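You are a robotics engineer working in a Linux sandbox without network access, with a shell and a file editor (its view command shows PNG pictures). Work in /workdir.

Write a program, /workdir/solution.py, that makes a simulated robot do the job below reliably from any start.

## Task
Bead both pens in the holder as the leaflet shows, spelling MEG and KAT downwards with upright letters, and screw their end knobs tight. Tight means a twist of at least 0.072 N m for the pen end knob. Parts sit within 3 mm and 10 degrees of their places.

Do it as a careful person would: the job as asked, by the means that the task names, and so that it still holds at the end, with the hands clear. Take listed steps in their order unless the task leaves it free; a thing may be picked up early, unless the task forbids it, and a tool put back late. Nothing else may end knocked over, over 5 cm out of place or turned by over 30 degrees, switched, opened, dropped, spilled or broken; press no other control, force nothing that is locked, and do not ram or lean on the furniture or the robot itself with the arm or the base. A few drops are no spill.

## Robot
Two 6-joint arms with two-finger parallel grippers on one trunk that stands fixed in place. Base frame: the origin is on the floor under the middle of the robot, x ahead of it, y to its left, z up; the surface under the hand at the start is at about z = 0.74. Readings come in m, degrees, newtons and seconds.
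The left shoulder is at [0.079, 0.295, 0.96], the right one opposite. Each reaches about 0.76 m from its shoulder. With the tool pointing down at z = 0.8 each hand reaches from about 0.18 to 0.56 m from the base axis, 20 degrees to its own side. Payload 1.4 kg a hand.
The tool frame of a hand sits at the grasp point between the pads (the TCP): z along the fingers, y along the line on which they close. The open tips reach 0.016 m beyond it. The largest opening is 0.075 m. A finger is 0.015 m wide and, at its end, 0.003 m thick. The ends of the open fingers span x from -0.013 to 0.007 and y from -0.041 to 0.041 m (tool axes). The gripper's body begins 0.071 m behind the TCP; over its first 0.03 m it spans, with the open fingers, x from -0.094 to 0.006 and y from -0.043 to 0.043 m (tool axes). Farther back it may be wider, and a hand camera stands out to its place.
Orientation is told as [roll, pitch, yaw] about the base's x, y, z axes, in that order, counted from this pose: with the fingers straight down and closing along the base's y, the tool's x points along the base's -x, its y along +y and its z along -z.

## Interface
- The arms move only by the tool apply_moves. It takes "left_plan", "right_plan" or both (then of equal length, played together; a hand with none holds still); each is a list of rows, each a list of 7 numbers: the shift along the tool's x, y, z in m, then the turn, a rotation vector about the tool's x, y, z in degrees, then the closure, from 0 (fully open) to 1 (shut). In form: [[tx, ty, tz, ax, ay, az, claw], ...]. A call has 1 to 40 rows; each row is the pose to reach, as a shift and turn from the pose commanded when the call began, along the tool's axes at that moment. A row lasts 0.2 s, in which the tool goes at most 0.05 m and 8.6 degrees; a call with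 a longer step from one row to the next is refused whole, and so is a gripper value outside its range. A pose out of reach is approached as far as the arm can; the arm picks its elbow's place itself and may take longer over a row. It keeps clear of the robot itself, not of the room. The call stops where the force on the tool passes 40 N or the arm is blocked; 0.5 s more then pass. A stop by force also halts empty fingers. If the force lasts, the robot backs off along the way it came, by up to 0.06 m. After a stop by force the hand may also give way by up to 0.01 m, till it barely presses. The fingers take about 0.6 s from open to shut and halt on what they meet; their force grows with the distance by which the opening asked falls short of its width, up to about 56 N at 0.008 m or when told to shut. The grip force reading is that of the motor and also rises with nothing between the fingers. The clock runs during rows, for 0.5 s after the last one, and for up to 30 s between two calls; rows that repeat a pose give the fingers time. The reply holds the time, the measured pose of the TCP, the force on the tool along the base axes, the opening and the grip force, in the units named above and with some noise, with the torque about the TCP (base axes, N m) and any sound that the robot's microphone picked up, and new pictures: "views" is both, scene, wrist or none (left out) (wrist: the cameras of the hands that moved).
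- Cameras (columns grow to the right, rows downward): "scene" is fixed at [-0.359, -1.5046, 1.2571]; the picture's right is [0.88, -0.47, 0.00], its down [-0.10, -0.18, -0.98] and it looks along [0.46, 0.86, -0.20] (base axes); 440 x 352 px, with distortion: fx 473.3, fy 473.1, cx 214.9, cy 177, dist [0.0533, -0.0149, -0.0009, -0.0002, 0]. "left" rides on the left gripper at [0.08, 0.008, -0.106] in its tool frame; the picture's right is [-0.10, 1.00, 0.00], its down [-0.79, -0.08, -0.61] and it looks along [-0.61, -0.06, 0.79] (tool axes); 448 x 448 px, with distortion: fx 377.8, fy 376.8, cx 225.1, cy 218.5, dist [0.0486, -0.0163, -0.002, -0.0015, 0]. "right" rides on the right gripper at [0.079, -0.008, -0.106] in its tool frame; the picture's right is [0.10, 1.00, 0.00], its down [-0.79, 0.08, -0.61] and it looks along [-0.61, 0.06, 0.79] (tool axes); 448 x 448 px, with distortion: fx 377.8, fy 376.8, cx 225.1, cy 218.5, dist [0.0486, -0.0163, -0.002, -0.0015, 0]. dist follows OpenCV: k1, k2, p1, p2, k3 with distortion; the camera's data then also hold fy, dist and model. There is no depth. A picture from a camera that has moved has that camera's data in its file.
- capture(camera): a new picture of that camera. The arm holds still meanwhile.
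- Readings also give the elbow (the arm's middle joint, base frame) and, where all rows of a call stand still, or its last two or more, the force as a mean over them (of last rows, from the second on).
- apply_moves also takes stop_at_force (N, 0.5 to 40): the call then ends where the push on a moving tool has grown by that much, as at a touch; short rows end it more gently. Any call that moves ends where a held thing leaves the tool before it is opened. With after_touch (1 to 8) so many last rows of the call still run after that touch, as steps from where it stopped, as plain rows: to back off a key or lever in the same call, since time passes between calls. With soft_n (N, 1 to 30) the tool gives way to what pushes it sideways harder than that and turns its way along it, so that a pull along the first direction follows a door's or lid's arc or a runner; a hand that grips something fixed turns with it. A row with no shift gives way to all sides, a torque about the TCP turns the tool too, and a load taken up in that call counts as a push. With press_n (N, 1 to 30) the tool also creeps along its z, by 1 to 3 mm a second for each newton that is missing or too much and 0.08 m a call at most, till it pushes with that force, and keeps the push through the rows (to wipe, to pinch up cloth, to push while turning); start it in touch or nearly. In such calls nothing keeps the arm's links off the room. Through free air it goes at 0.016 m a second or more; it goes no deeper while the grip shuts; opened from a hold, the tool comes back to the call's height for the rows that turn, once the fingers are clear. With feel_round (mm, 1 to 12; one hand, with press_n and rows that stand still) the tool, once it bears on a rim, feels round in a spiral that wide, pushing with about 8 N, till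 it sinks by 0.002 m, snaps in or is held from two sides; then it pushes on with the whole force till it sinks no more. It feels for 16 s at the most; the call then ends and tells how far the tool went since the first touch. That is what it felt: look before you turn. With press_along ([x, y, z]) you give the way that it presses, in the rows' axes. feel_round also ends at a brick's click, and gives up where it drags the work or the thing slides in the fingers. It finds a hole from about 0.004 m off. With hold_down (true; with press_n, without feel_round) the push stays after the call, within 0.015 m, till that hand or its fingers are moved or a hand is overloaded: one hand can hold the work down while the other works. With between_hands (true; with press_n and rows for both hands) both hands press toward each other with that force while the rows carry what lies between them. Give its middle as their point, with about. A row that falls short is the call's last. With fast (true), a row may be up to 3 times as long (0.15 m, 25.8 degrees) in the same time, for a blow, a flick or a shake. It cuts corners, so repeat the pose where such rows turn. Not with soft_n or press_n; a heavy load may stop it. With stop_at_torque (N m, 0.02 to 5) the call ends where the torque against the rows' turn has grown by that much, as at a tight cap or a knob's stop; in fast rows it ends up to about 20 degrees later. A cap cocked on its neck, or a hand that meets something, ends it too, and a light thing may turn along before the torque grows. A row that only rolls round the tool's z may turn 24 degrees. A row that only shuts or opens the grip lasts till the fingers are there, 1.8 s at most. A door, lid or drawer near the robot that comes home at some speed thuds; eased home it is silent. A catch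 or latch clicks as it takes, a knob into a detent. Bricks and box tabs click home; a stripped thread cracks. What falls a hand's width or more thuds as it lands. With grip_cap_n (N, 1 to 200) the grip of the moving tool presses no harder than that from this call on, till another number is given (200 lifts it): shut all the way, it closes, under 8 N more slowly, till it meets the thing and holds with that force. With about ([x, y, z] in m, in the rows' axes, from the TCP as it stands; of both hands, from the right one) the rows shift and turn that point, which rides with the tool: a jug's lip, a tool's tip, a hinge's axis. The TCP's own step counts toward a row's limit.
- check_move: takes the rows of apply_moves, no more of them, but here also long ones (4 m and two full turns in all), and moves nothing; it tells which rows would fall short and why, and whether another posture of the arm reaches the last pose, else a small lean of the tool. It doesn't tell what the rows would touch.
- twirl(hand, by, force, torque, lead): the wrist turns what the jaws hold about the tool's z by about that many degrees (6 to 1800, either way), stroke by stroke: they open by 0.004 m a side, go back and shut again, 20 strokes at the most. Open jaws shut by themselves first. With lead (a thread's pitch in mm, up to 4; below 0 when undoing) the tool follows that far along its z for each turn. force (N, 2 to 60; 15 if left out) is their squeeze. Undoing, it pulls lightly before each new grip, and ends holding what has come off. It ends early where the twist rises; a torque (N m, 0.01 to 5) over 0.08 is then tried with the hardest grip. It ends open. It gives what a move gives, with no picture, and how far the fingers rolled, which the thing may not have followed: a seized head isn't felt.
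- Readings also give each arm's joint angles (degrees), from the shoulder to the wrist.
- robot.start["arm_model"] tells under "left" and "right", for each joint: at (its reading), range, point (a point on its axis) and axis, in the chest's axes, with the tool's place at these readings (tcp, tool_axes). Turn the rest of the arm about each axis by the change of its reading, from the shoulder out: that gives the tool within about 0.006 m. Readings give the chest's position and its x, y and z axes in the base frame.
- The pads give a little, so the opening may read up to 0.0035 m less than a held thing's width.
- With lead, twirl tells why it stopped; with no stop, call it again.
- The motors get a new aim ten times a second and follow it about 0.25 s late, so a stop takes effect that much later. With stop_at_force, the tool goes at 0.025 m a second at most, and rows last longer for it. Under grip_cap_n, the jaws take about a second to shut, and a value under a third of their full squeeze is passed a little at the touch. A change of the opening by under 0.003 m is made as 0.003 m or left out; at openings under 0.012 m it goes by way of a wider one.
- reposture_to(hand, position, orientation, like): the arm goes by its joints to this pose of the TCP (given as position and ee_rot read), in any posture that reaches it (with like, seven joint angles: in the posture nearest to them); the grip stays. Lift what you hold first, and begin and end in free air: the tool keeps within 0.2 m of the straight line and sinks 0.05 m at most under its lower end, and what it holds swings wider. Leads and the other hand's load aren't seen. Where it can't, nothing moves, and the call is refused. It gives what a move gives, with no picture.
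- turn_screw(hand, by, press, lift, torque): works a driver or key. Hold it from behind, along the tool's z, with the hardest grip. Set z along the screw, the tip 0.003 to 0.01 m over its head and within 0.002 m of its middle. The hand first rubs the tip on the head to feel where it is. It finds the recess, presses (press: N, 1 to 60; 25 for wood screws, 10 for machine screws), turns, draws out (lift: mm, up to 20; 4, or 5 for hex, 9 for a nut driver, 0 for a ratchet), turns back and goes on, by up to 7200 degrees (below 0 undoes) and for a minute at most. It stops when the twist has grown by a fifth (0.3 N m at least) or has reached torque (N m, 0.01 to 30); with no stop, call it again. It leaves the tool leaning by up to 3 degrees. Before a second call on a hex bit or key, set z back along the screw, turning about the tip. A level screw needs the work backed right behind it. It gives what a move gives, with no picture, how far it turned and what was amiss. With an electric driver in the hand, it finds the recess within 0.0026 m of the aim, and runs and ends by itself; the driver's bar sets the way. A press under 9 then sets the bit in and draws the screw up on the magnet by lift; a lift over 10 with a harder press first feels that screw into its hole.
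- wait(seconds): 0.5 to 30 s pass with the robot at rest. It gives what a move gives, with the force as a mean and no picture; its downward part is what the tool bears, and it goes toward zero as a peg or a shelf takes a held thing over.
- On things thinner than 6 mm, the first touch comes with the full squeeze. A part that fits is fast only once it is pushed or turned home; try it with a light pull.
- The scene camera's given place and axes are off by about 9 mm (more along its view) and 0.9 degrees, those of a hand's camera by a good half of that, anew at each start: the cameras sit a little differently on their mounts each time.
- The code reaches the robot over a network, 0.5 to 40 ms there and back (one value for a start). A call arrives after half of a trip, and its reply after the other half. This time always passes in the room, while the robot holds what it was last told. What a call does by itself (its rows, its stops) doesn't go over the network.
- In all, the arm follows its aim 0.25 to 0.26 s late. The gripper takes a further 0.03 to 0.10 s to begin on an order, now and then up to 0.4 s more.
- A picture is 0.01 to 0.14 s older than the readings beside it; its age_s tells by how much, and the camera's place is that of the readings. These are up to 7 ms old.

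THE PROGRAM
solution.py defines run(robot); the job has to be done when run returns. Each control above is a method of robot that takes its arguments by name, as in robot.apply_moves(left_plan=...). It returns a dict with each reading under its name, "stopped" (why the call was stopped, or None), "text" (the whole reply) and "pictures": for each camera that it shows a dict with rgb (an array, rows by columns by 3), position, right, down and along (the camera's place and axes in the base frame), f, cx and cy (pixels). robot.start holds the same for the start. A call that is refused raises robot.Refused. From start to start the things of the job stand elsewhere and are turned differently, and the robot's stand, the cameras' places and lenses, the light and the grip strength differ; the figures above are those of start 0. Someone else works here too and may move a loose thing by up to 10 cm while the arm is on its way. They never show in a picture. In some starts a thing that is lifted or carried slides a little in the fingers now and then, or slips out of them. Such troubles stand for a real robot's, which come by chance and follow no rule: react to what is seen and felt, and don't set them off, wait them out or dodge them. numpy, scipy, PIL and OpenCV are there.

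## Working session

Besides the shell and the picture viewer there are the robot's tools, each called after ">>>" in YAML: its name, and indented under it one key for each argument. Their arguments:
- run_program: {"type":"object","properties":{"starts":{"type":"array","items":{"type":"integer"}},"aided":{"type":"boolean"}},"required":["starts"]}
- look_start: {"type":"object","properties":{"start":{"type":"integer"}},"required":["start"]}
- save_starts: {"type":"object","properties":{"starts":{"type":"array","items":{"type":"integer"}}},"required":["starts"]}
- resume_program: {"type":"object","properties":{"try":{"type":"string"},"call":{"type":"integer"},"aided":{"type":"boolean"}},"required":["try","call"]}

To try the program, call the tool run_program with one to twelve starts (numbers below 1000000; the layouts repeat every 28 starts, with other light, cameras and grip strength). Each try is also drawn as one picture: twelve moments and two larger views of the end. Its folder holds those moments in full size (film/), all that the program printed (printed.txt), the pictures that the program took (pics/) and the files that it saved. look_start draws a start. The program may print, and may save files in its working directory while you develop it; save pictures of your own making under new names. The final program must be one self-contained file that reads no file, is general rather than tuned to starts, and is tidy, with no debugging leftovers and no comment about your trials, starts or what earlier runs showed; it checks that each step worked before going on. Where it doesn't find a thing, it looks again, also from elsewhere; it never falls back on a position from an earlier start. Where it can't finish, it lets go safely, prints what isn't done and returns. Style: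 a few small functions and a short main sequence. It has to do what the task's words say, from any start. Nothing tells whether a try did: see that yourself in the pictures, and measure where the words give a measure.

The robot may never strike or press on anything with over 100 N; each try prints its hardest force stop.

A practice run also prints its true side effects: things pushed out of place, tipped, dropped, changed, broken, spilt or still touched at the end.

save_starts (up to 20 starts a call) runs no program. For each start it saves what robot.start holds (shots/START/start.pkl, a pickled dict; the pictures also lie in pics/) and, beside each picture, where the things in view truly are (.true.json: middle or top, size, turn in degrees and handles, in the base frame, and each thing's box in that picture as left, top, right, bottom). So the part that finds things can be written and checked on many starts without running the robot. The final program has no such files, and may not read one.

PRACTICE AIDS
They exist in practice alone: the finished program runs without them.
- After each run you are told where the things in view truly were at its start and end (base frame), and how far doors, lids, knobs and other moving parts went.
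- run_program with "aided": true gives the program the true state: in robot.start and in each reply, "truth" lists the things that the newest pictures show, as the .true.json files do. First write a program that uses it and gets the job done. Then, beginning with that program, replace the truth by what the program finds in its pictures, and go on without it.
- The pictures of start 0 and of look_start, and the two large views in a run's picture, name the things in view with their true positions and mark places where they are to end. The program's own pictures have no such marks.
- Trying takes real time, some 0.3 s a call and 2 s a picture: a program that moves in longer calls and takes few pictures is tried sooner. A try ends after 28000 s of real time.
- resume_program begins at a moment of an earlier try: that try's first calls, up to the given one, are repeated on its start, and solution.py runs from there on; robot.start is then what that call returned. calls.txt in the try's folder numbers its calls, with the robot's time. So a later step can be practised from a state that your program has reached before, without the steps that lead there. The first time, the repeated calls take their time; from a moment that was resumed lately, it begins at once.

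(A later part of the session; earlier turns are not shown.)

```bash
cd /workdir; cat parts/58_survey.py parts/60_travel.py parts/65_grasp.py
```

```text
# ---------------------------------------------------------------- the first look round

# For the left arm: x, y and z of the tool, its heading, tilt and roll in degrees, and the closure.
SURVEY = np.array([(0.24, 0.22, 0.99, 0, 0, 0, 0.9), (0.22, 0.26, 1.0, 35, 0, 0, 0.25), (0.38, 0.26, 0.965, 15, 0, 0, 0.25),
                   (0.5, 0.25, 0.96, 10, 15, 0, 0.25), (0.44, 0.27, 0.96, -10, 25, 25, 0.9), (0.45, 0.28, 0.96, -55, 10, 0, 0.25),
                   (0.52, 0.2, 0.955, -25, 12, 0, 0.25), (0.56, 0.1, 0.96, -15, 32, 0, 0.9), (0.48, 0.06, 0.96, 0, 20, -25, 0.25),
                   (0.36, -0.02, 0.96, 30, 12, 0, 0.25), (0.41, 0.12, 0.955, -10, 0, 0, 0.25), (0.33, 0.15, 0.98, -20, 42, 0, 0.9),
                   (0.3, 0.1, 0.97, 40, 8, 0, 0.9), (0.25, 0.05, 0.99, 0, 0, 0, 0.25), (0.27, 0.24, 0.98, -45, 5, 0, 0.25)])


def resting(arm):
    return pose((0.21, 0.31 * arm.side, 1.07), aim(0, 25 * DEG))


def sweep(arm, swing):
    """Shots of the table from well above the things, with the pattern swung about the arm's shoulder."""
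    shots, swung = [], pose(arm.base, turn(Z, swing)) @ pose(-arm.base)
    for x, y, z, heading, tilt, roll, arm.claw in SURVEY:
        arm.glide(swung @ pose((x, y * arm.side, z), aim(heading * arm.side * DEG, tilt * DEG, roll * arm.side * DEG)))
        shots.append(arm.look())
    arm.glide(resting(arm))
    return shots


def survey(bench, inwards):
    return [shot for arm in bench.arms for shot in sweep(arm, -arm.side * inwards)]


def survey_aside(bench, inwards):
    """More shots where the work stands off to one side."""
    arm = bench.left if bench.heading > 0 else bench.right
    return sweep(arm, bench.heading - arm.side * inwards) if abs(bench.heading) > 20 * DEG else []


def take_stock(bench, inwards):
    """Calibrates the arms and finds everything."""
    for arm in bench.arms:
        arm.glide(resting(arm))
    shots = survey(bench, inwards)
    calibrate(bench.arms, shots)
    bench.holder = find_block(shots, HOLDER, woodness)
    more = survey_aside(bench, inwards)
    if more:
        shots += more
        calibrate(bench.arms, shots)
        bench.holder = find_block(shots, HOLDER, woodness)
    bench.find_blocks(shots)
    bench.level(shots)
    bench.read_dots(shots)
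    bench.find_pens(shots)
    bench.find_pieces(shots)
    checkpoint((bench, shots), 'survey')
    if set(bench.sockets) != set(NAMES):
        raise Trouble("the dots on the holder were not read")


def look_again(bench):
    """Finds the loose things anew, from other places than before."""
    bench.looks += 1
    inwards = bench.looks % 3 * 7 * DEG
    park(bench)
    shots = survey(bench, inwards) + survey_aside(bench, inwards)
    bench.find_blocks(shots)
    bench.find_pens(shots)
    bench.find_pieces(shots)
    checkpoint((bench, shots), 'again')


# ---------------------------------------------------------------- keeping clear of things

# The hand as balls: x, y, z and radius in the tool's frame.
FINGER_BALLS = np.vstack([np.interp([0, 0.07, 0.16, 0.28, 0.45, 0.7, 1], [0, 1], [0, 1])[:, None] * np.subtract(root, tip) + tip
                          for tip, root in [((3.5, 1, 11.5, 3), (-6, 12, -55, 14)), ((1, 1, 11.5, 3), (-32, 12, -55, 14)),
                                            ((-1.5, 1, 11.5, 3), (-62, 12, -55, 14))]]) * MM
BODY_BALLS = np.array([(x, y, -88, 23) for x in (-15, -44, -75) for y in (-27, 0, 27)]
                      + [(-44, 0, -125, 40), (-44, 0, -166, 40), (-95, 0, -170, 36), (86, 0, -114, 21), (55, 0, -122, 14), (25, 0, -126, 14)]) * MM
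HIGH, ARMS_APART = 0.97, 50 * MM


def as_balls(arm, motors, width):
    """The centres, in each posture, and the radii of balls that stand for the hand, its load and the forearm."""
    frames = [arm.stand @ frame for frame in links(arm.base, motors + arm.bend(motors))]
    fingers = [(FINGER_BALLS + [0, width / 2, 0, 0]) * [1, side, 1, 1] for side in (1, -1)]
    load = [np.r_[arm.held.point(height), 8 * MM] for height in np.arange(0, np.vstack(arm.held.shape)[:, 2].max(), BEAD)] if arm.held else []
    balls = np.vstack([BODY_BALLS, *load, *fingers])
    forearm = np.linspace(0.4, 1, 5)[:, None] * FOREARM
    centres = [carry(frames[-1], balls[:, :3]), carry(frames[2], forearm), carry(frames[3], WRIST[None] / 2)]
    return np.concatenate(centres, -2), np.r_[balls[:, 3], [35 * MM] * 6]


def clearance(bench, arm, motors, width, but=None):
    """How far an arm keeps from the things, the other arm and (but for the fingertips) the table, in each posture."""
    centres, radii = as_balls(arm, motors, width)
    other = bench.other(arm)
    balls = np.r_[bench.balls(but), np.column_stack(as_balls(other, other.motors, other.read("grip_width"))) + [0, 0, 0, ARMS_APART]]
    distances = [np.where(radii > 8 * MM, centres[..., 2] - bench.floor(centres), 1)] + [box.distance(centres) for box in bench.boxes(but)]
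    distances.append([(cdist(own, balls[:, :3]) - balls[:, 3]).min(1) for own in centres])
    return (np.min(distances, 0) - radii).min(-1)


def lifted(arm, tool, height):
    """A pose above the given one, drawn in towards the arm as far as its reach asks."""
    inwards = unit((arm.base - tool[:3, 3]) * [1, 1, 0])
    shifts = np.linspace(0, 0.2, 21)[:, None] * inwards + max(height - tool[2, 3], 0) * Z
    choices = pose(shifts) @ tool
    return choices[np.argmax(arm.reaches(choices))] if arm.reaches(choices).any() else tool


def travel(bench, arm, goal, but=None):
    """Takes the tool to a pose by the way that best keeps clear of everything."""
    start, ways = arm.tool, []
    width = max(arm.read("grip_width"), OPENING * (1 - arm.claw))
    for leaving, arriving in product((0, 0.84, HIGH, HIGH + 0.1), repeat=2):
        stops = [arm.motors, *arm.motors_for(np.array([lifted(arm, start, leaving), lifted(arm, goal, arriving), goal]))]
        motors = np.vstack([np.linspace(a, b, 100) for a, b in zip(stops, stops[1:])])
        gaps = clearance(bench, arm, motors[::4], width, but)
        lengths = np.linalg.norm(np.diff(np.r_[motors[::4], motors[-1:]], axis=0), axis=1)
        ways.append((lengths @ (1 + 300 * np.exp(-gaps / (7 * MM))), gaps.min(), motors))
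    _, gap, motors = min(ways, key=lambda way: way[0])
    note('travel', arm.name, goal[:3, 3].round(3), 'gap', round(gap / MM)) if gap < 8 * MM else 0
    stopped = arm.follow(motors)
    if stopped or np.linalg.norm(difference(arm.tool, goal)[:3]) > 25 * MM:
        raise Trouble(f"the {arm.name} arm was held up on its way")


def park(bench, *arms):
    """Draws the arms back, first the one that is less in the thick of things."""
    for arm in sorted(arms or bench.arms, key=lambda arm: -np.linalg.norm(arm.tool[:3, 3] - bench.holder[:3, 3])):
        if np.linalg.norm(difference(arm.tool, resting(arm))[:3]) > 30 * MM:
            travel(bench, arm, resting(arm))


# ---------------------------------------------------------------- looking closely

# Points in the tool's frame: where a thing sits in the pads, and where things are seen well from near and from farther off.
PAD, NEAR, FAR = np.array([[2.2, 0, 9.9], [15, 0, 50], [0, 0, 145]]) * MM
GAPE = 28 * MM


def tool_at(point, axes, pad=PAD):
    """The tool poses with some axes that put a point of the hand at a point in the room."""
    return pose(point - (axes @ pad[..., None])[..., 0], axes)


def bearing(arm, place):
    return np.arctan2(*(place - arm.base)[1::-1])


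def hindrance(bench, arm, tools, but=None, approach=0 * Z):
    """For each tool pose a cost that grows near other things, there and on the approach, and as the elbow straightens."""
    pairs, costs = np.array([tools, pose(approach) @ tools]), np.full(len(tools), np.inf)
    usable = arm.reaches(pairs.reshape(-1, 4, 4)).reshape(2, -1).all(0)
    if usable.any():
        motors = arm.motors_for(pairs[:, usable].reshape(-1, 4, 4))
        gaps = clearance(bench, arm, motors, GAPE, but).reshape(2, -1).min(0)
        slack = motors[:, 2].reshape(2, -1).min(0) - JOINT_RANGE[0, 2]
        costs[usable] = np.where(gaps > 0, 20 * np.exp(-np.abs(gaps) / (3 * MM)), np.inf) + np.exp(-slack / (10 * DEG))
    return costs


def viewpoints(bench, arm, place, spot, tilt, heading=None, count=1):
    """Tool poses that show a place well, each from another side, at about a tilt and a heading."""
    ways, tilts, scales = all_ways(bearing(arm, place) + np.arange(-100, 101, 10) * DEG, np.arange(-10, 66, 5) * DEG, [1, 1.3, 1.7, 2.3, 3.2])
    tools = tool_at(place, aim(ways, tilts), spot * scales[:, None])
    eyes = (tools @ arm.mount)[:, :3, 3]
    boxes = [box for box in bench.boxes() if box.distance(place) > 8 * MM]
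    hidden = np.mean([np.any([box.hides(eyes, point) for box in boxes], 0) for point in place + ring(12 * MM, corners=6)], 0)
    costs = 3 * hindrance(bench, arm, tools) + 20 * hidden + 2 * np.abs(tilts - tilt) + scales
    costs += 0.3 * np.abs(ways - bearing(arm, place)) if heading is None else 3 * np.abs(wrap(ways - heading))
    if costs.min() == np.inf:
        raise Trouble(f"the {arm.name} hand cannot get a look at {place.round(2)}")
    chosen, sights = [], unit(eyes - place)
    for _ in range(count):
        chosen.append(np.argmin(costs))
        costs += 5 * np.exp((sights @ sights[chosen[-1]] - 1) / 0.1)
    note('  views', arm.name, [(round(ways[k] / DEG), round(tilts[k] / DEG), scales[k], round(hidden[k], 1)) for k in chosen])
    return tools[sorted(chosen, key=lambda k: ways[k])]


def look_round(bench, arm, place, spot=NEAR, tilt=35 * DEG, count=3):
    """Shots of a place from several sides."""
    shots, arm.claw = [], 0.4
    for tool in viewpoints(bench, arm, place, spot, tilt, count=count):
        travel(bench, arm, tool)
        shots.append(arm.look())
    return shots


def examine(bench, arm, piece):
    """Takes a close look at what was noted as a piece; returns what is there, or None."""
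    shots = look_round(bench, arm, piece.place)
    seen = identify(shots, piece.place * [1, 1, 0] + (bench.floor(piece.place) + 6 * MM) * Z)
    note('examine', piece.name, '->', seen.name, seen.place, ((seen.place - piece.place) / MM).round(1), 'up', seen.pose[2, 2].round(1), round(seen.clarity, 2), 'true', true_offset(seen))
    checkpoint((shots, piece, seen), 'close')
    bench.forget(piece)
    if seen.clarity < (0.4 if seen.stands and seen.shape is not CUBE else 0.55):
        return None
    seen.sure = True
    bench.remember(seen)
    return seen


# ---------------------------------------------------------------- taking hold and setting down

def squared_up(piece, tools):
    """The piece's axes, seen from each tool once the pads lie flat on it, and the angles by which they turn it."""
    axes = np.swapaxes(tools[..., :3, :3], -1, -2) @ piece.pose[:3, :3]
    flats = (axes @ piece.flats[np.argmax(axes[..., 1, :] @ piece.flats.T, -1), :, None])[..., 0]
    angles = np.arccos(np.minimum(flats[..., 1], 1)) * (piece.shape is not ROUND)
    return turn(unit(np.cross(flats, Y) + 1e-12), angles) @ axes, angles


def lean_of(piece, axes):
    """The tilt of the tool at which a piece, held with the given axes, is nearest to upright."""
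    lean = np.arctan2(-axes[..., 0, 2], -axes[..., 2, 2])
    return wrap(lean, np.pi) if piece.shape is ROUND else lean


def fits(bench, arm, piece, axes, socket, slack=0.0):
    """Whether a piece, held with the given axes, can be brought upright to its place over a socket."""
    leans = np.reshape(lean_of(piece, axes), -1)
    low, high = (43 * DEG, 56 * DEG) if piece.shape is PEN else (22 * DEG, 54 * DEG)
    farthest = socket + (0.08 if piece.shape is PEN else 0.135) * Z + (0.002 if slack else 0.008) * bench.holder[:3, 0]
    tools = tool_at(farthest, aim(np.full(len(leans), bench.heading), leans))
    return (np.abs(axes[..., 1, 2]) < 0.06) & (leans > low - slack) & (leans < high + slack) & arm.reaches(tools)


def over_floor(tools, floor):
    """Tool poses, raised where a fingertip would be under a height."""
    tips = carry(tools, np.vstack(both_fingers(FINGER[:1], 17 * MM)))[..., 2].min(-1)
    return pose(np.maximum(floor - tips, 0)[:, None] * Z) @ tools


def approach_to(piece, tools):
    """The shift from each grasp to where the hand waits before it: over a bead, and before a standing pen."""
    return -30 * MM * unit(tools[..., :3, 2] * [1, 1, 0] + 1e-9) if piece.shape is PEN and piece.stands else 16 * MM * Z


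def best_grasp(bench, arm, piece, socket):
    """The cost and the tool pose of the best grasp: one that fits the pen, else one that stands the piece up, else any."""
    side = min((piece.pose[:3, :3] @ piece.flats.T).T, key=lambda flat: abs(flat[2]))
    headings, tilts, rolls = all_ways(np.arctan2(side[1], side[0]) + np.arange(0, 360, 10) * DEG,
                                      np.arange(-40, 71, 5) * DEG, np.array([0, 15, -15, 30, -30, 45, -45, 60, -60]) * DEG)
    tools = over_floor(tool_at(piece.middle, aim(headings, tilts, rolls)), piece.middle[2] - BEAD / 2)
    axes, twists = squared_up(piece, tools)
    leans = lean_of(piece, axes)
    costs = np.minimum(np.where(np.abs(leans - 5 * DEG) < 56 * DEG, 6, 12) + 15 * axes[:, 1, 2] ** 2, 12)
    costs = np.where(fits(bench, arm, piece, axes, socket) & (rolls == 0), 3 * np.abs(leans - piece.best_lean), costs)
    costs += (60 if piece.shape is PEN else 12) * twists ** 2 + 15 * tools[:, 2, 1] ** 2 + 0.5 * wrap(headings - bearing(arm, piece.place)) ** 2
    costs += hindrance(bench, arm, tools, piece, approach_to(piece, tools))
    k = np.argmin(costs); note('  grasp', arm.name, piece.name, round(costs[k], 1), 'h/t/r/twist/lean', (np.array([wrap(headings[k]), tilts[k], rolls[k], twists[k], leans[k]]) / DEG).round())
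    return costs.min(), tools[np.argmin(costs)]


def holds(arm):
    return arm.held is not None and 7 * MM < arm.read("grip_width") < 20 * MM


def check_hold(arm):
    """Makes sure that the piece is still in the fingers, and notes how it sits there."""
    shot = arm.look()
    if not holds(arm):
        raise Trouble(f"the {arm.held.name} piece is not in the fingers")
    view = shot.from_hand()
    view.clear = np.ones_like(shot.clear)
    before = arm.held
    sight = unit((arm.held.middle - view.eye) * [1, 0, 1])
    shifts = np.array([2 * np.cross(sight, Y), 0.7 * sight, 0.2 * Y]) * MM
    arm.held = arm.held.spotted([view], shifts, (5 if arm.held.shape is CUBE else 1.5) * DEG * Y)
    note('hold', arm.held.name, (arm.held.middle / MM).round(1), 'moved', (difference(before.pose, arm.held.pose) / [MM, MM, MM, DEG, DEG, DEG]).round(1), round(arm.held.clarity, 2), shot.width, 'true', true_offset(arm.held.carried(arm.tool)))
    return shot


def pick(bench, arm, piece, tool):
    """Takes a piece with the tool about in the given pose, and lifts it clear."""
    arm.claw = 1 - GAPE / OPENING
    travel(bench, arm, pose(approach_to(piece, tool)) @ tool, but=None if piece.shape is PEN else piece)
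    seen = piece.sighted(arm.look(), 1.5 * MM)
    note('pick', piece.name, ((seen.middle - piece.middle) / MM).round(1), round(seen.clarity, 2), round(piece.clarity, 2))
    if seen.clarity < 0.45 * piece.clarity:
        raise Trouble(f"the {piece.name} piece is no longer where it was")
    arm.settle(pose(seen.middle - piece.middle) @ tool, within=0.8 * MM)
    axes, middle = squared_up(seen, arm.tool)[0], seen.carried(inverse(arm.tool)).middle * [1, 0, 1]
    arm.held = replace(seen, pose=pose(middle, axes) @ pose(-seen.carried(inverse(seen.pose)).middle))
    arm.open_to(0)
    bench.forget(piece)
    arm.line(raised(arm.tool, 55 * MM if piece.shape is PEN else 20 * MM))
    check_hold(arm)


def free_spot(bench, arm):
    """A free place on the table before the holder that an arm reaches from all sides."""
    along, aside = all_ways(np.arange(-0.23, -0.09, 0.01), np.arange(-0.5, 0.3, 0.01))
    spots = carry(bench.holder, np.c_[along, aside, 0 * along]) * [1, 1, 0] + (TABLE + BEAD / 2) * Z
    room = np.min([box.distance(spots) for box in bench.boxes()] + [np.linalg.norm(spots - ball[:3], axis=1) for ball in bench.balls()], 0)
    own, other = (np.linalg.norm((spots - each.base)[:, :2], axis=1) for each in (arm, bench.other(arm)))
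    return spots[np.argmin(np.exp(-room / (25 * MM)) + 3 * np.abs(own - 0.32) + other)]


def set_down(bench, arm):
    """Sets the held piece on a free spot: upright if it can, else with its top towards the arm."""
    spot, held = free_spot(bench, arm), arm.held
    headings, tilts, rolls = all_ways(np.arange(-90, 91, 15) * DEG, np.arange(-40, 51, 5) * DEG, np.arange(-60, 61, 15) * DEG)
    axes = aim(bearing(arm, spot) + headings, tilts, rolls)
    ups = axes @ held.pose[:3, 2]
    slants = np.arccos(np.clip(np.abs(ups[:, 2]) if held.shape is ROUND else ups[:, 2], -1, 1))
    lowest = ((held.shape[0] + held.place @ held.pose[:3, :3]) @ np.swapaxes(axes @ held.pose[:3, :3], 1, 2))[..., 2].min(1)
    tools = tool_at(spot, axes, held.middle)
    tools[:, 2, 3] = TABLE - lowest
    tools = over_floor(tools, TABLE)
    costs = 25 * wrap(slants, np.pi / 2) ** 2 + 7 * np.round(slants / (np.pi / 2)) + 2 * ups @ unit((spot - arm.base) * [1, 1, 0]) * (slants > 1)
    costs += 10 * tools[:, 2, 1] ** 2 + 0.3 * headings ** 2 + 0.3 * rolls ** 2 + hindrance(bench, arm, tools, approach=25 * MM * Z)
    tool = tools[np.argmin(costs)]
    k = np.argmin(costs); note('set down', held.name, spot, round(costs[k], 1), 'h/t/r/slant', (np.array([headings[k], tilts[k], rolls[k], slants[k]]) / DEG).round())
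    travel(bench, arm, raised(tool, 25 * MM))
    arm.settle(tool, within=1.5 * MM)
    bench.remember(arm.held.carried(arm.tool))
    release(arm, 25 * MM * Z)


def release(arm, way):
    """Opens the fingers and draws them back."""
    arm.open_to(GAPE, grip_cap_n=200)
    arm.held = None
    arm.line(pose(way) @ arm.tool)
```

```bash
cd /workdir; cat parts/68_fetch.py parts/70_pens.py parts/75_thread.py parts/80_knob.py parts/90_main.py; cat tmp/e2.py
```

```text
# ---------------------------------------------------------------- fetching

WORK_AREA = 0.45


def examine_pen(bench, arm, pen):
    shots = look_round(bench, arm, pen.point(0.08), FAR / 1.5, 45 * DEG)
    seen = pen.spotted(shots, np.diag([4, 4, 2]) * MM, (2 * DEG, 2 * DEG, 0))
    note('examine pen', pen.name, ((seen.middle - pen.middle) / MM).round(1), round(seen.clarity, 2), 'true', true_offset(seen))
    checkpoint((shots, pen, seen), 'close')
    bench.forget(pen)
    if seen.clarity < 0.35 or hue_at(shots, seen.middle, NAMES) != pen.name:
        return None
    bench.remember(seen)
    return seen


def candidates(bench, name, within):
    """What may be the thing of some name: first what was taken for it, then what has not been seen well."""
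    if name in NAMES:
        return [bench.pens[name]] if name in bench.pens else []
    away = {piece: np.linalg.norm(piece.place - bench.holder[:3, 3]) for piece in bench.pieces}
    possible = [piece for piece in away if away[piece] < within and (piece.name == name or 0.33 < piece.clarity < 0.72 and not piece.sure)]
    return sorted(possible, key=lambda piece: (away[piece] > WORK_AREA, piece.name != name, away[piece]))


def find(bench, name, socket):
    """The arm that takes a thing best, and the thing as that arm has seen it from close by."""
    for again in (False, True):
        if again:
            look_again(bench)
        for piece in candidates(bench, name, np.inf if again else WORK_AREA):
            costs = [best_grasp(bench, arm, piece, socket)[0] for arm in bench.arms]
            if min(costs) < np.inf:
                arm = bench.arms[np.argmin(costs)]
                park(bench, bench.other(arm))
                seen = (examine_pen if piece.shape is PEN else examine)(bench, arm, piece)
                if seen and seen.name == name:
                    return arm, seen
    raise Trouble(f"no {name} piece was found within reach")


def fetch(bench, name, socket):
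    """Takes a thing so that it can go to its place over a socket, first setting it down better where needed."""
    for _ in range(5):
        park(bench)
        arm, piece = find(bench, name, socket)
        cost, tool = best_grasp(bench, arm, piece, socket)
        if cost < np.inf:
            pick(bench, arm, piece, tool)
            if fits(bench, arm, arm.held, arm.held.pose[:3, :3], socket, slack=3 * DEG).all():
                return arm
            put_away(bench, arm)
    raise Trouble(f"the {name} piece could not be taken as needed")


def put_away(bench, arm):
    """Returns a held pen to the rack, and sets any other piece on the table."""
    if arm.held.shape is not PEN:
        return set_down(bench, arm)
    others = [pen.place for pen in bench.pens.values()] + [bench.holder[:3, 3]]
    hole = max(carry(bench.rack, RACK_HOLES), key=lambda hole: cdist([hole], others).min())
    heading = bearing(arm, hole)
    insert(bench, arm, hole, heading + wrap(yaw_of(bench.rack) - heading, 60 * DEG))


def let_go(bench):
    """Puts down what a hand still holds, and draws the arms back."""
    for arm in bench.arms:
        if holds(arm):
            put_away(bench, arm)
        elif arm.read("grip_width") < 20 * MM:
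            release(arm, 0 * Z)
    park(bench)


# ---------------------------------------------------------------- putting things in their places

def lower(arm, tool):
    """Goes straight down to a pose unless something bars the way; returns the height that is left."""
    for _ in range(2):
        stopped = arm.line(tool, stop_at_force=12)
        note('lower', (difference(tool, arm.tool)[:3] / MM).round(1), arm.read('force'), bool(stopped))
        if not stopped:
            break
    return arm.tool[2, 3] - tool[2, 3]


def holding_up(arm, point, heading):
    """The tool pose that holds a piece upright with its lower end at a point."""
    return tool_at(point, aim(heading, lean_of(arm.held, arm.held.pose[:3, :3])), arm.held.mouth)


def insert(bench, arm, hole, heading):
    """Lowers the held pen into a hole and leaves it there, trying a little to each side where it does not go in."""
    travel(bench, arm, holding_up(arm, hole + 15 * MM * Z, heading))
    for x, y, twist in ((0, 0, 0), (-4, 0, 6), (4, 0, -6), (0, -4, 15), (0, 4, -15), (0, 0, 30)):
        check_hold(arm)
        over = holding_up(arm, hole + np.array([x, y, 6]) * MM, heading + twist * DEG)
        arm.settle(over, within=MM)
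        if lower(arm, raised(over, PEN_FOOT - hole[2] - 6 * MM)) < 18 * MM:
            bench.remember(arm.held.carried(arm.tool))
            return release(arm, approach_to(arm.held, arm.tool) + 10 * MM * Z)
        arm.line(raised(over, 5 * MM))
    raise Trouble(f"the {arm.held.name} pen does not go into its hole")


def inspect(bench, place):
    """Two shots of a place on the holder, by the hand that is nearest."""
    arm = min(bench.arms, key=lambda arm: np.linalg.norm(arm.tool[:3, 3] - place))
    return look_round(bench, arm, place, 1.5 * NEAR, 45 * DEG, count=2)


def stands_in_holder(bench, pen):
    shots = inspect(bench, pen.point(COLLAR + BEAD))
    seen = pen.spotted(shots, np.diag([2, 2, 6]) * MM, (DEG, DEG, 0))
    note('stands', pen.name, ((seen.place - pen.place) / MM).round(1), round(seen.clarity, 2), 'true', true_offset(pen))
    checkpoint((shots, pen, seen), 'stands')
    return seen.clarity > 0.35 and seen.place[2] - pen.place[2] < 5 * MM


def persist(bench, step, done):
    """Makes attempts at a step until it is seen to be done."""
    for attempt in range(ATTEMPTS):
        try:
            let_go(bench)
            if attempt and done():
                return
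            step()
            if done():
                return
            note('NOT SEATED')
        except Trouble as trouble:
            note('TROUBLE', trouble)
            print(f"Trying again, as {trouble}.")
    raise Trouble("a step failed again and again")


def seat_pen(bench, name):
    socket = bench.sockets[name]
    pen = Pen(name, pose((*socket[:2], PEN_FOOT), bench.holder[:3, :3]))
    persist(bench, lambda: insert(bench, fetch(bench, name, socket), socket, bench.heading), lambda: stands_in_holder(bench, pen))
    bench.remember(pen)


# ---------------------------------------------------------------- threading

def held_from_side(shot, arm):
    """The piece that an arm holds, where a shot of the other hand shows it behind the nearer finger."""
    fingers = both_fingers(FINGER, arm.read("grip_width"))
    sideways = across(arm.tool[:3, 3] - shot.eye)
    tool = spot([shot], fingers + [carry(arm.held.pose, arm.held.shape[0])], arm.tool, 4 * MM * sideways, 0)
    nearer = fingers[int((shot.eye - tool[:3, 3]) @ tool[:3, 1] < 0)::2]
    shot.clear = shot.clear * cv2.erode(shot.without(nearer, tool), np.ones((3, 3), np.uint8))
    piece = arm.held.carried(tool)
    return piece.spotted([shot], np.r_[0.5 * sideways, [2 * unit(piece.place - (tool @ arm.mount)[:3, 3])]] * MM)


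def way_to_tip(bench, arm, pen):
    """The way from the held piece's mouth to the pen's tip, from the cameras of both hands."""
    shots = check_hold(arm), bench.other(arm).look()
    held = arm.held.carried(arm.tool)
    rows, values = [], []
    for shot in shots:
        rod = pen.sighted(shot, 4 * MM, (DEG, DEG, 0))
        piece = held if shot.arm is arm else held_from_side(shot, arm)
        rows.append(across(rod.tip - shot.eye))
        values.append(rows[-1] @ (rod.tip - piece.mouth))
        note(' ', shot.arm.name, 'rod', ((rod.tip - pen.tip) / MM).round(1), round(rod.clarity, 2), 'piece', ((piece.place - held.place) / MM).round(1), round(piece.clarity, 2))
    way, misfit = np.linalg.lstsq(np.vstack(rows), np.concatenate(values), rcond=None)[:2]
    note(' way', (way / MM).round(1), 'misfit', (np.sqrt(misfit) / MM).round(1), 'true', true_way(held, pen))
    checkpoint((shots, held, pen), 'sighted')
    return way


def line_up(bench, arm, pen, gap=4 * MM):
    """Brings the held piece upright and square just over a pen's tip, with the other hand watching from the side.

    Returns the tool pose at which the piece's mouth meets the tip.
    """
    travel(bench, arm, holding_up(arm, pen.tip + 12 * MM * Z, bench.heading), but=pen)
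    watcher = bench.other(arm)
    watcher.claw = 0.9
    travel(bench, watcher, viewpoints(bench, watcher, pen.tip, FAR, 50 * DEG, bench.heading + arm.side * 50 * DEG)[0])
    for _ in range(5):
        way = way_to_tip(bench, arm, pen)
        on_tip = holding_up(arm, arm.held.carried(arm.tool).mouth + way, bench.heading)
        if np.linalg.norm((way + gap * Z) * [1, 1, 0.3]) < 0.8 * MM:
            break
        arm.settle(raised(on_tip, gap), within=0.5 * MM)
    return on_tip


def thread(bench, pen, name):
    """Fetches a bead and lowers it down a pen's rod, or fetches a knob and sets it on the tip."""
    arm = fetch(bench, name, bench.sockets[pen.name])
    entry, aside = (4 * MM, 2 * MM) if name == "knob" else (14 * MM, 4 * MM)
    for _ in range(2):
        on_tip = line_up(bench, arm, pen)
        if lower(arm, raised(on_tip, -entry)) < 5 * MM and np.linalg.norm(way_to_tip(bench, arm, pen)[:2]) < aside:
            park(bench, bench.other(arm))
            if name != "knob":
                lower(arm, raised(on_tip, pen.seat - PEN_LENGTH))
            return release(arm, 15 * MM * Z - 30 * MM * bench.holder[:3, 0])
        note('MISSED')
        arm.line(raised(on_tip, 10 * MM))
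    raise Trouble(f"the {name} piece does not go onto the {pen.name} pen")


def is_threaded(bench, pen, name):
    """Whether the next place on a pen shows a piece rather than the bare rod."""
    shots = inspect(bench, pen.point(pen.seat))
    seen = pen.spotted(shots, np.diag([2, 2, 1.5]) * MM, (DEG, DEG, 0))
    piece = seen.seated(name, len(pen.beads)).spotted(shots, np.diag([0.5, 0.5, 1]) * MM, 5 * DEG * Z)
    bare = fit(shots, [lathed((2 * MM, pen.seat + MM), (2 * MM, min(pen.seat + BEAD, PEN_LENGTH)))], seen.pose, upright(0.3 * MM))[1]
    note('sits', name, ((seen.middle - pen.middle) / MM).round(1), round(seen.clarity, 2), 'piece', round(piece.clarity, 2), 'bare', round(bare, 2), 'true', true_offset(piece))
    checkpoint((shots, pen, name), 'sits')
    return piece.clarity > max(bare, 0.3)


def add_bead(bench, name):
    pen = bench.pens[name]
    bead = NAMES[name][len(pen.beads)]
    persist(bench, lambda: thread(bench, pen, bead), lambda: is_threaded(bench, pen, bead))
    pen.beads.append(bead)


# ---------------------------------------------------------------- the knobs

STROKE, PITCH, THREAD = 90 * DEG, 0.7 * MM, 4.3 * MM
# Squeezes in N, under which the knob slips in the pads at a growing twist, and twists in N m beyond the arm's own friction.
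SQUEEZES, HOME, TIGHT = (20, 30, 40, 200), 0.045, 0.11
# The pen's play in its socket, and how far it winds up for each N m.
PEN_PLAY, WIND_UP = 6 * DEG, 75 * DEG


def best_swing(bench, arm, knob, pen):
    """The cost, the first heading and the tilt of the best clockwise stroke about a knob."""
    headings, choices = bearing(arm, knob.place) + np.arange(120, -121, -5) * DEG, []
    count = round(STROKE / (5 * DEG)) + 1
    for tilt in np.arange(30, 56, 5) * DEG:
        tools = tool_at(knob.place, aim(headings, np.full(len(headings), tilt)))
        costs = hindrance(bench, arm, tools, pen, 8 * MM * unit(knob.place - arm.base)) + 0.1 * (headings - bearing(arm, knob.place)) ** 2
        choices += [(costs[k:k + count].mean() + abs(tilt - 40 * DEG), headings[k], tilt) for k in range(len(headings) - count + 1)]
    return min(choices)


def stroke_knob(arm, tool_for, squeeze, friction):
    """Grips the knob and turns it by one stroke; returns the mean torque against it."""
    def swing(start, end):
        return arm.follow(arm.motors_for(tool_for(np.linspace(start, end, 100))))

    arm.settle(tool_for(0), within=MM)
    arm.open_to(0, grip_cap_n=squeeze)
    if not 10 * MM < arm.read("grip_width") < 16 * MM:
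        raise Trouble("the knob is not in the fingers")
    torques, stops = [], np.r_[0, np.linspace(STROKE / 3, STROKE, 6)]
    for start, end in zip(stops, stops[1:]):
        if swing(start, end):
            raise Trouble("the hand was stopped while turning the knob")
        torques.append(arm.read("moment")[2])
    twist = np.mean(torques) - friction
    note('stroke', squeeze, arm.read('grip_width'), arm.read('grasp_force'), torques, round(np.mean(torques), 3), round(twist, 3), arm.read('force'))
    eased = STROKE - (PEN_PLAY + WIND_UP * twist if twist > HOME else 0)
    if eased < STROKE:
        swing(STROKE, eased)
    arm.open_to(GAPE)
    swing(eased, 0)
    return np.mean(torques)


def measure(bench, arm, pen):
    """Shots of a pen's beads from three sides, and the pen as they show it."""
    shots = look_round(bench, arm, pen.point(pen.seat - 2 * BEAD), 1.5 * NEAR, 45 * DEG)
    seen = pen.spotted(shots, np.diag([2, 2, 1.5]) * MM, (DEG, DEG, 0))
    note('measure', arm.name, ((seen.tip - pen.tip) / MM).round(1), round(seen.clarity, 2), 'true', true_offset(seen))
    checkpoint((shots, pen, seen), 'measure')
    if seen.clarity < 0.3:
        raise Trouble(f"the {pen.name} pen is not seen in the holder")
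    return shots, seen


def tighten(bench, pen):
    pass


def screw_on(bench, name):
    pass


# ---------------------------------------------------------------- squaring the letters

# The fingertips take one cube of a stack with this point and tilt, clear of the wider round beads.
TIP_PAD, TIP_TILT = np.array([-2.5, 0, 11.5]) * MM, 75 * DEG


def cubes_on(bench, arm, pen):
    """Where the cubes on a pen are, and by how much each is turned from the holder."""
    shots, seen = measure(bench, arm, pen)
    cubes = []
    for guess in (seen.seated(name, level).pose for level, name in enumerate(pen.beads) if name in LETTERS):
        fits = [fit(shots, CUBE[:1], guess @ pose(axes=turn(Z, yaw * DEG)), upright(0.5 * MM, 0.3 * MM, 12 * DEG)) for yaw in (0, 30, 60)]
        frame = max(fits, key=lambda result: result[1])[0]
        cubes.append((frame[:3, 3], wrap(yaw_of(frame) - bench.heading, np.pi / 2)))
        note('  cube', [(round(wrap(yaw_of(f) - bench.heading, np.pi / 2) / DEG), round(c, 2)) for f, c in fits])
    note('cubes', [round(a / DEG) for _, a in cubes], true_things(pen))
    return cubes


def turn_cube(bench, arm, pen, place, start, end):
    """Takes a cube on a pen as it stands, and turns it to another heading."""
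    def tool_for(heading):
        return tool_at(place, aim(heading, TIP_TILT + 0 * heading), TIP_PAD)

    arm.claw = 1 - GAPE / OPENING
    travel(bench, arm, tool_for(start) @ pose(-30 * MM * Z))
    arm.settle(tool_for(start))
    arm.open_to(0, grip_cap_n=20)
    note('  turn cube', arm.read('grip_width'))
    arm.follow(arm.motors_for(tool_for(np.linspace(start, end, 50))), 0.5)
    arm.settle(tool_for(end), within=MM)
    release(arm, -30 * MM * arm.tool[:3, 2])


def square_cubes(bench, name):
    pen = bench.pens[name]
    for _ in range(2 * ATTEMPTS):
        let_go(bench)
        tools = [tool_at(pen.point(COLLAR + 1.5 * BEAD), aim(bench.heading + np.array([-20, 0, 20]) * DEG, np.full(3, TIP_TILT)))]
        arm = min(bench.arms, key=lambda arm: np.minimum(hindrance(bench, arm, tools[0], pen), 50).sum())
        place, angle = max(cubes_on(bench, arm, pen), key=lambda cube: abs(cube[1]))
        if abs(angle) < 6 * DEG:
            return
        turn_cube(bench, arm, pen, place, bench.heading + angle, bench.heading)
    raise Trouble(f"the letters on the {name} pen do not stand square")


# ---------------------------------------------------------------- the job

def prepare(bench):
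    for attempt in range(ATTEMPTS):
        try:
            return take_stock(bench, attempt * 5 * DEG)
        except Trouble as trouble:
            note('TROUBLE', trouble)
            print(f"Looking again, as {trouble}.")
    raise Trouble("the things for the job were not found")


def leaflet_steps(bench):
    """What is to be done, in order: the words for it, the function and the pen."""
    nearest_first = sorted(NAMES, key=lambda name: bench.pens[name].place @ bench.holder[:3, 0] if name in bench.pens else np.inf)
    return ([(f"the {name} pen into the holder", seat_pen, name) for name in nearest_first]
            + [(f"the {beads[k]} bead onto the {name} pen", add_bead, name) for k in range(5) for name, beads in NAMES.items()]
            + [(f"a knob tight onto the {name} pen", screw_on, name) for name in NAMES])


def work(bench, steps):
    while steps:
        note('STEP', steps[0][0]); checkpoint((bench, len(steps)), 'step')
        _, step, name = steps[0]
        step(bench, name)
        steps.pop(0)
    note('FINISHED'); checkpoint((bench, 0), 'step'); final_report(bench)
    park(bench)


def run(robot):
    bench = Bench(robot)
    steps = leaflet_steps(bench)
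    try:
        prepare(bench)
        steps = leaflet_steps(bench)
        work(bench, steps)
    except (Trouble, robot.Refused) as trouble:
        note('GIVING UP', _tb.format_exc())
        print(f"Stopping, as {trouble}. Not done: {'; '.join(words for words, _, _ in steps[:2])}.")
        if bench.board is not None:
            let_go(bench)

def _try(f, *a):
    try: return f(*a)
    except Trouble as t:
        note('EXP TROUBLE', t, _tb.format_exc()[-400:]); let_go(a[0])
def _moments(arm, n=4):
    m = []
    for _ in range(n):
        arm.play(np.eye(4)[None]); m.append(arm.read('moment')[2])
    return m
def knob_test(bench, pen):
    persist(bench, lambda: thread(bench, pen, 'knob'), lambda: is_threaded(bench, pen, 'knob'))
    knob = pen.seated('knob', 5); park(bench)
    arm = min(bench.arms, key=lambda arm: best_swing(bench, arm, knob, pen)[0])
    shots, seen = measure(bench, arm, pen)
    middle = seen.point(PEN_LENGTH + 1.5 * MM)
    cost, heading, tilt = best_swing(bench, arm, knob, pen)
    note('tighten', arm.name, round(cost, 1), round(heading / DEG), round(tilt / DEG))
    tool_for = lambda a: tool_at(middle, aim(heading - a, tilt + 0 * a))
    now = lambda: wrap(heading - np.arctan2(*arm.tool[1::-1, 2]))
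    swing = lambda a, b, *p, **o: arm.follow(arm.motors_for(tool_for(np.linspace(a, b, 100))), *p, **o)
    arm.claw = 1 - GAPE / OPENING
    travel(bench, arm, raised(tool_for(0), 20 * MM), but=pen)
    done = 0
    for k in range(36):
        arm.settle(tool_for(0), within=MM)
        arm.open_to(0, grip_cap_n=20 if k < 19 else 200)
        w = arm.read('grip_width')
        if k < 19:
            st = swing(0, STROKE); note('quick', k, w, st, arm.read('moment')[2])
        else:
            st = swing(0, STROKE, 0.4, stop_at_torque=(0.05, 0.08)[int(bench.holder[1, 3] * 1e5) % 2])
            m0 = arm.read('moment')[2]; a = now(); ms = _moments(arm); arm.look()
            note('hard', k, w, int(bench.holder[1, 3] * 1e5) % 2, round(a / DEG), m0, ms, arm.read('force'), true_things(pen), (st or '')[:90])
            if st:
                top = 0
                for j in range(14):
                    a = now(); swing(a, a + 2.5 * DEG); m0 = arm.read('moment')[2]; ms = _moments(arm); arm.look()
                    note('  step', round(now() / DEG, 1), m0, round(np.mean(ms), 3), arm.read('force'), [t[2] for t in true_things(pen)]); top = max(top, np.mean(ms))
                    if j == 6 and top < .11: break
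                done += top > .15
                a = now(); swing(a, a - 12 * DEG); arm.look(); note('  back', round(now() / DEG, 1), _moments(arm), [t[2] for t in true_things(pen)])
        arm.open_to(GAPE)
        swing(now(), 0)
        if k >= 18 : arm.look(); note('  open', true_things(pen))
        if done == 2: break
    release(arm, 25 * MM * Z)
def experiment(robot):
    bench = Bench(robot)
    prepare(bench)
    for _, step, name in leaflet_steps(bench)[:2]:
        note('STEP', name); step(bench, name)
    checkpoint((bench, 12), 'step')
    park(bench); cost = {}
    for piece in list(bench.pieces):
        if piece.clarity < .33: continue
        costs = [best_grasp(bench, arm, piece, bench.sockets['teal'])[0] for arm in bench.arms]
        if piece.name in sum(NAMES.values(), ()) and piece.clarity > .6: cost[piece.name] = max(cost.get(piece.name, 0), min(costs))
        if min(costs) < np.inf and (piece.clarity < .72 or piece.name in ('knob', 'white', 'pink', 'teal')):
            arm = bench.arms[np.argmin(costs)]; park(bench, bench.other(arm)); _try(examine, bench, arm, piece)
    special = max(cost, key=cost.get); note('SPECIAL', special, {k: round(v, 1) for k, v in cost.items()})
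    if special in ('white', 'black'):
        own = [p for p in bench.pieces if p.name == special]
        easy = min(own, key=lambda p: min(best_grasp(bench, arm, p, bench.sockets['teal'])[0] for arm in bench.arms))
        if len(own) > 1: easy.name = 'teal'
    NAMES['teal'] = (special, 'black') if special in LETTERS else (special, 'red', 'black')
    def beads(bench):
        for _ in NAMES['teal']:
            note('STEP bead'); add_bead(bench, 'teal')
        pen = bench.pens['teal']; park(bench); arm = bench.left
        place, angle = cubes_on(bench, arm, pen)[0]
        turn_cube(bench, arm, pen, place, bench.heading + angle, bench.heading - 17 * DEG)
        square_cubes(bench, 'teal')
    _try(beads, bench)
    note('STEP knob'); checkpoint((bench, 2), 'step')
    pen = bench.pens['pink']
    Pen.seated = (lambda f: lambda s, n, l: f(s, n, 5 if n == 'knob' else l))(Pen.seated)
    globals()['is_threaded'] = lambda *a: True
    _try(knob_test, bench, pen)
    park(bench)
```

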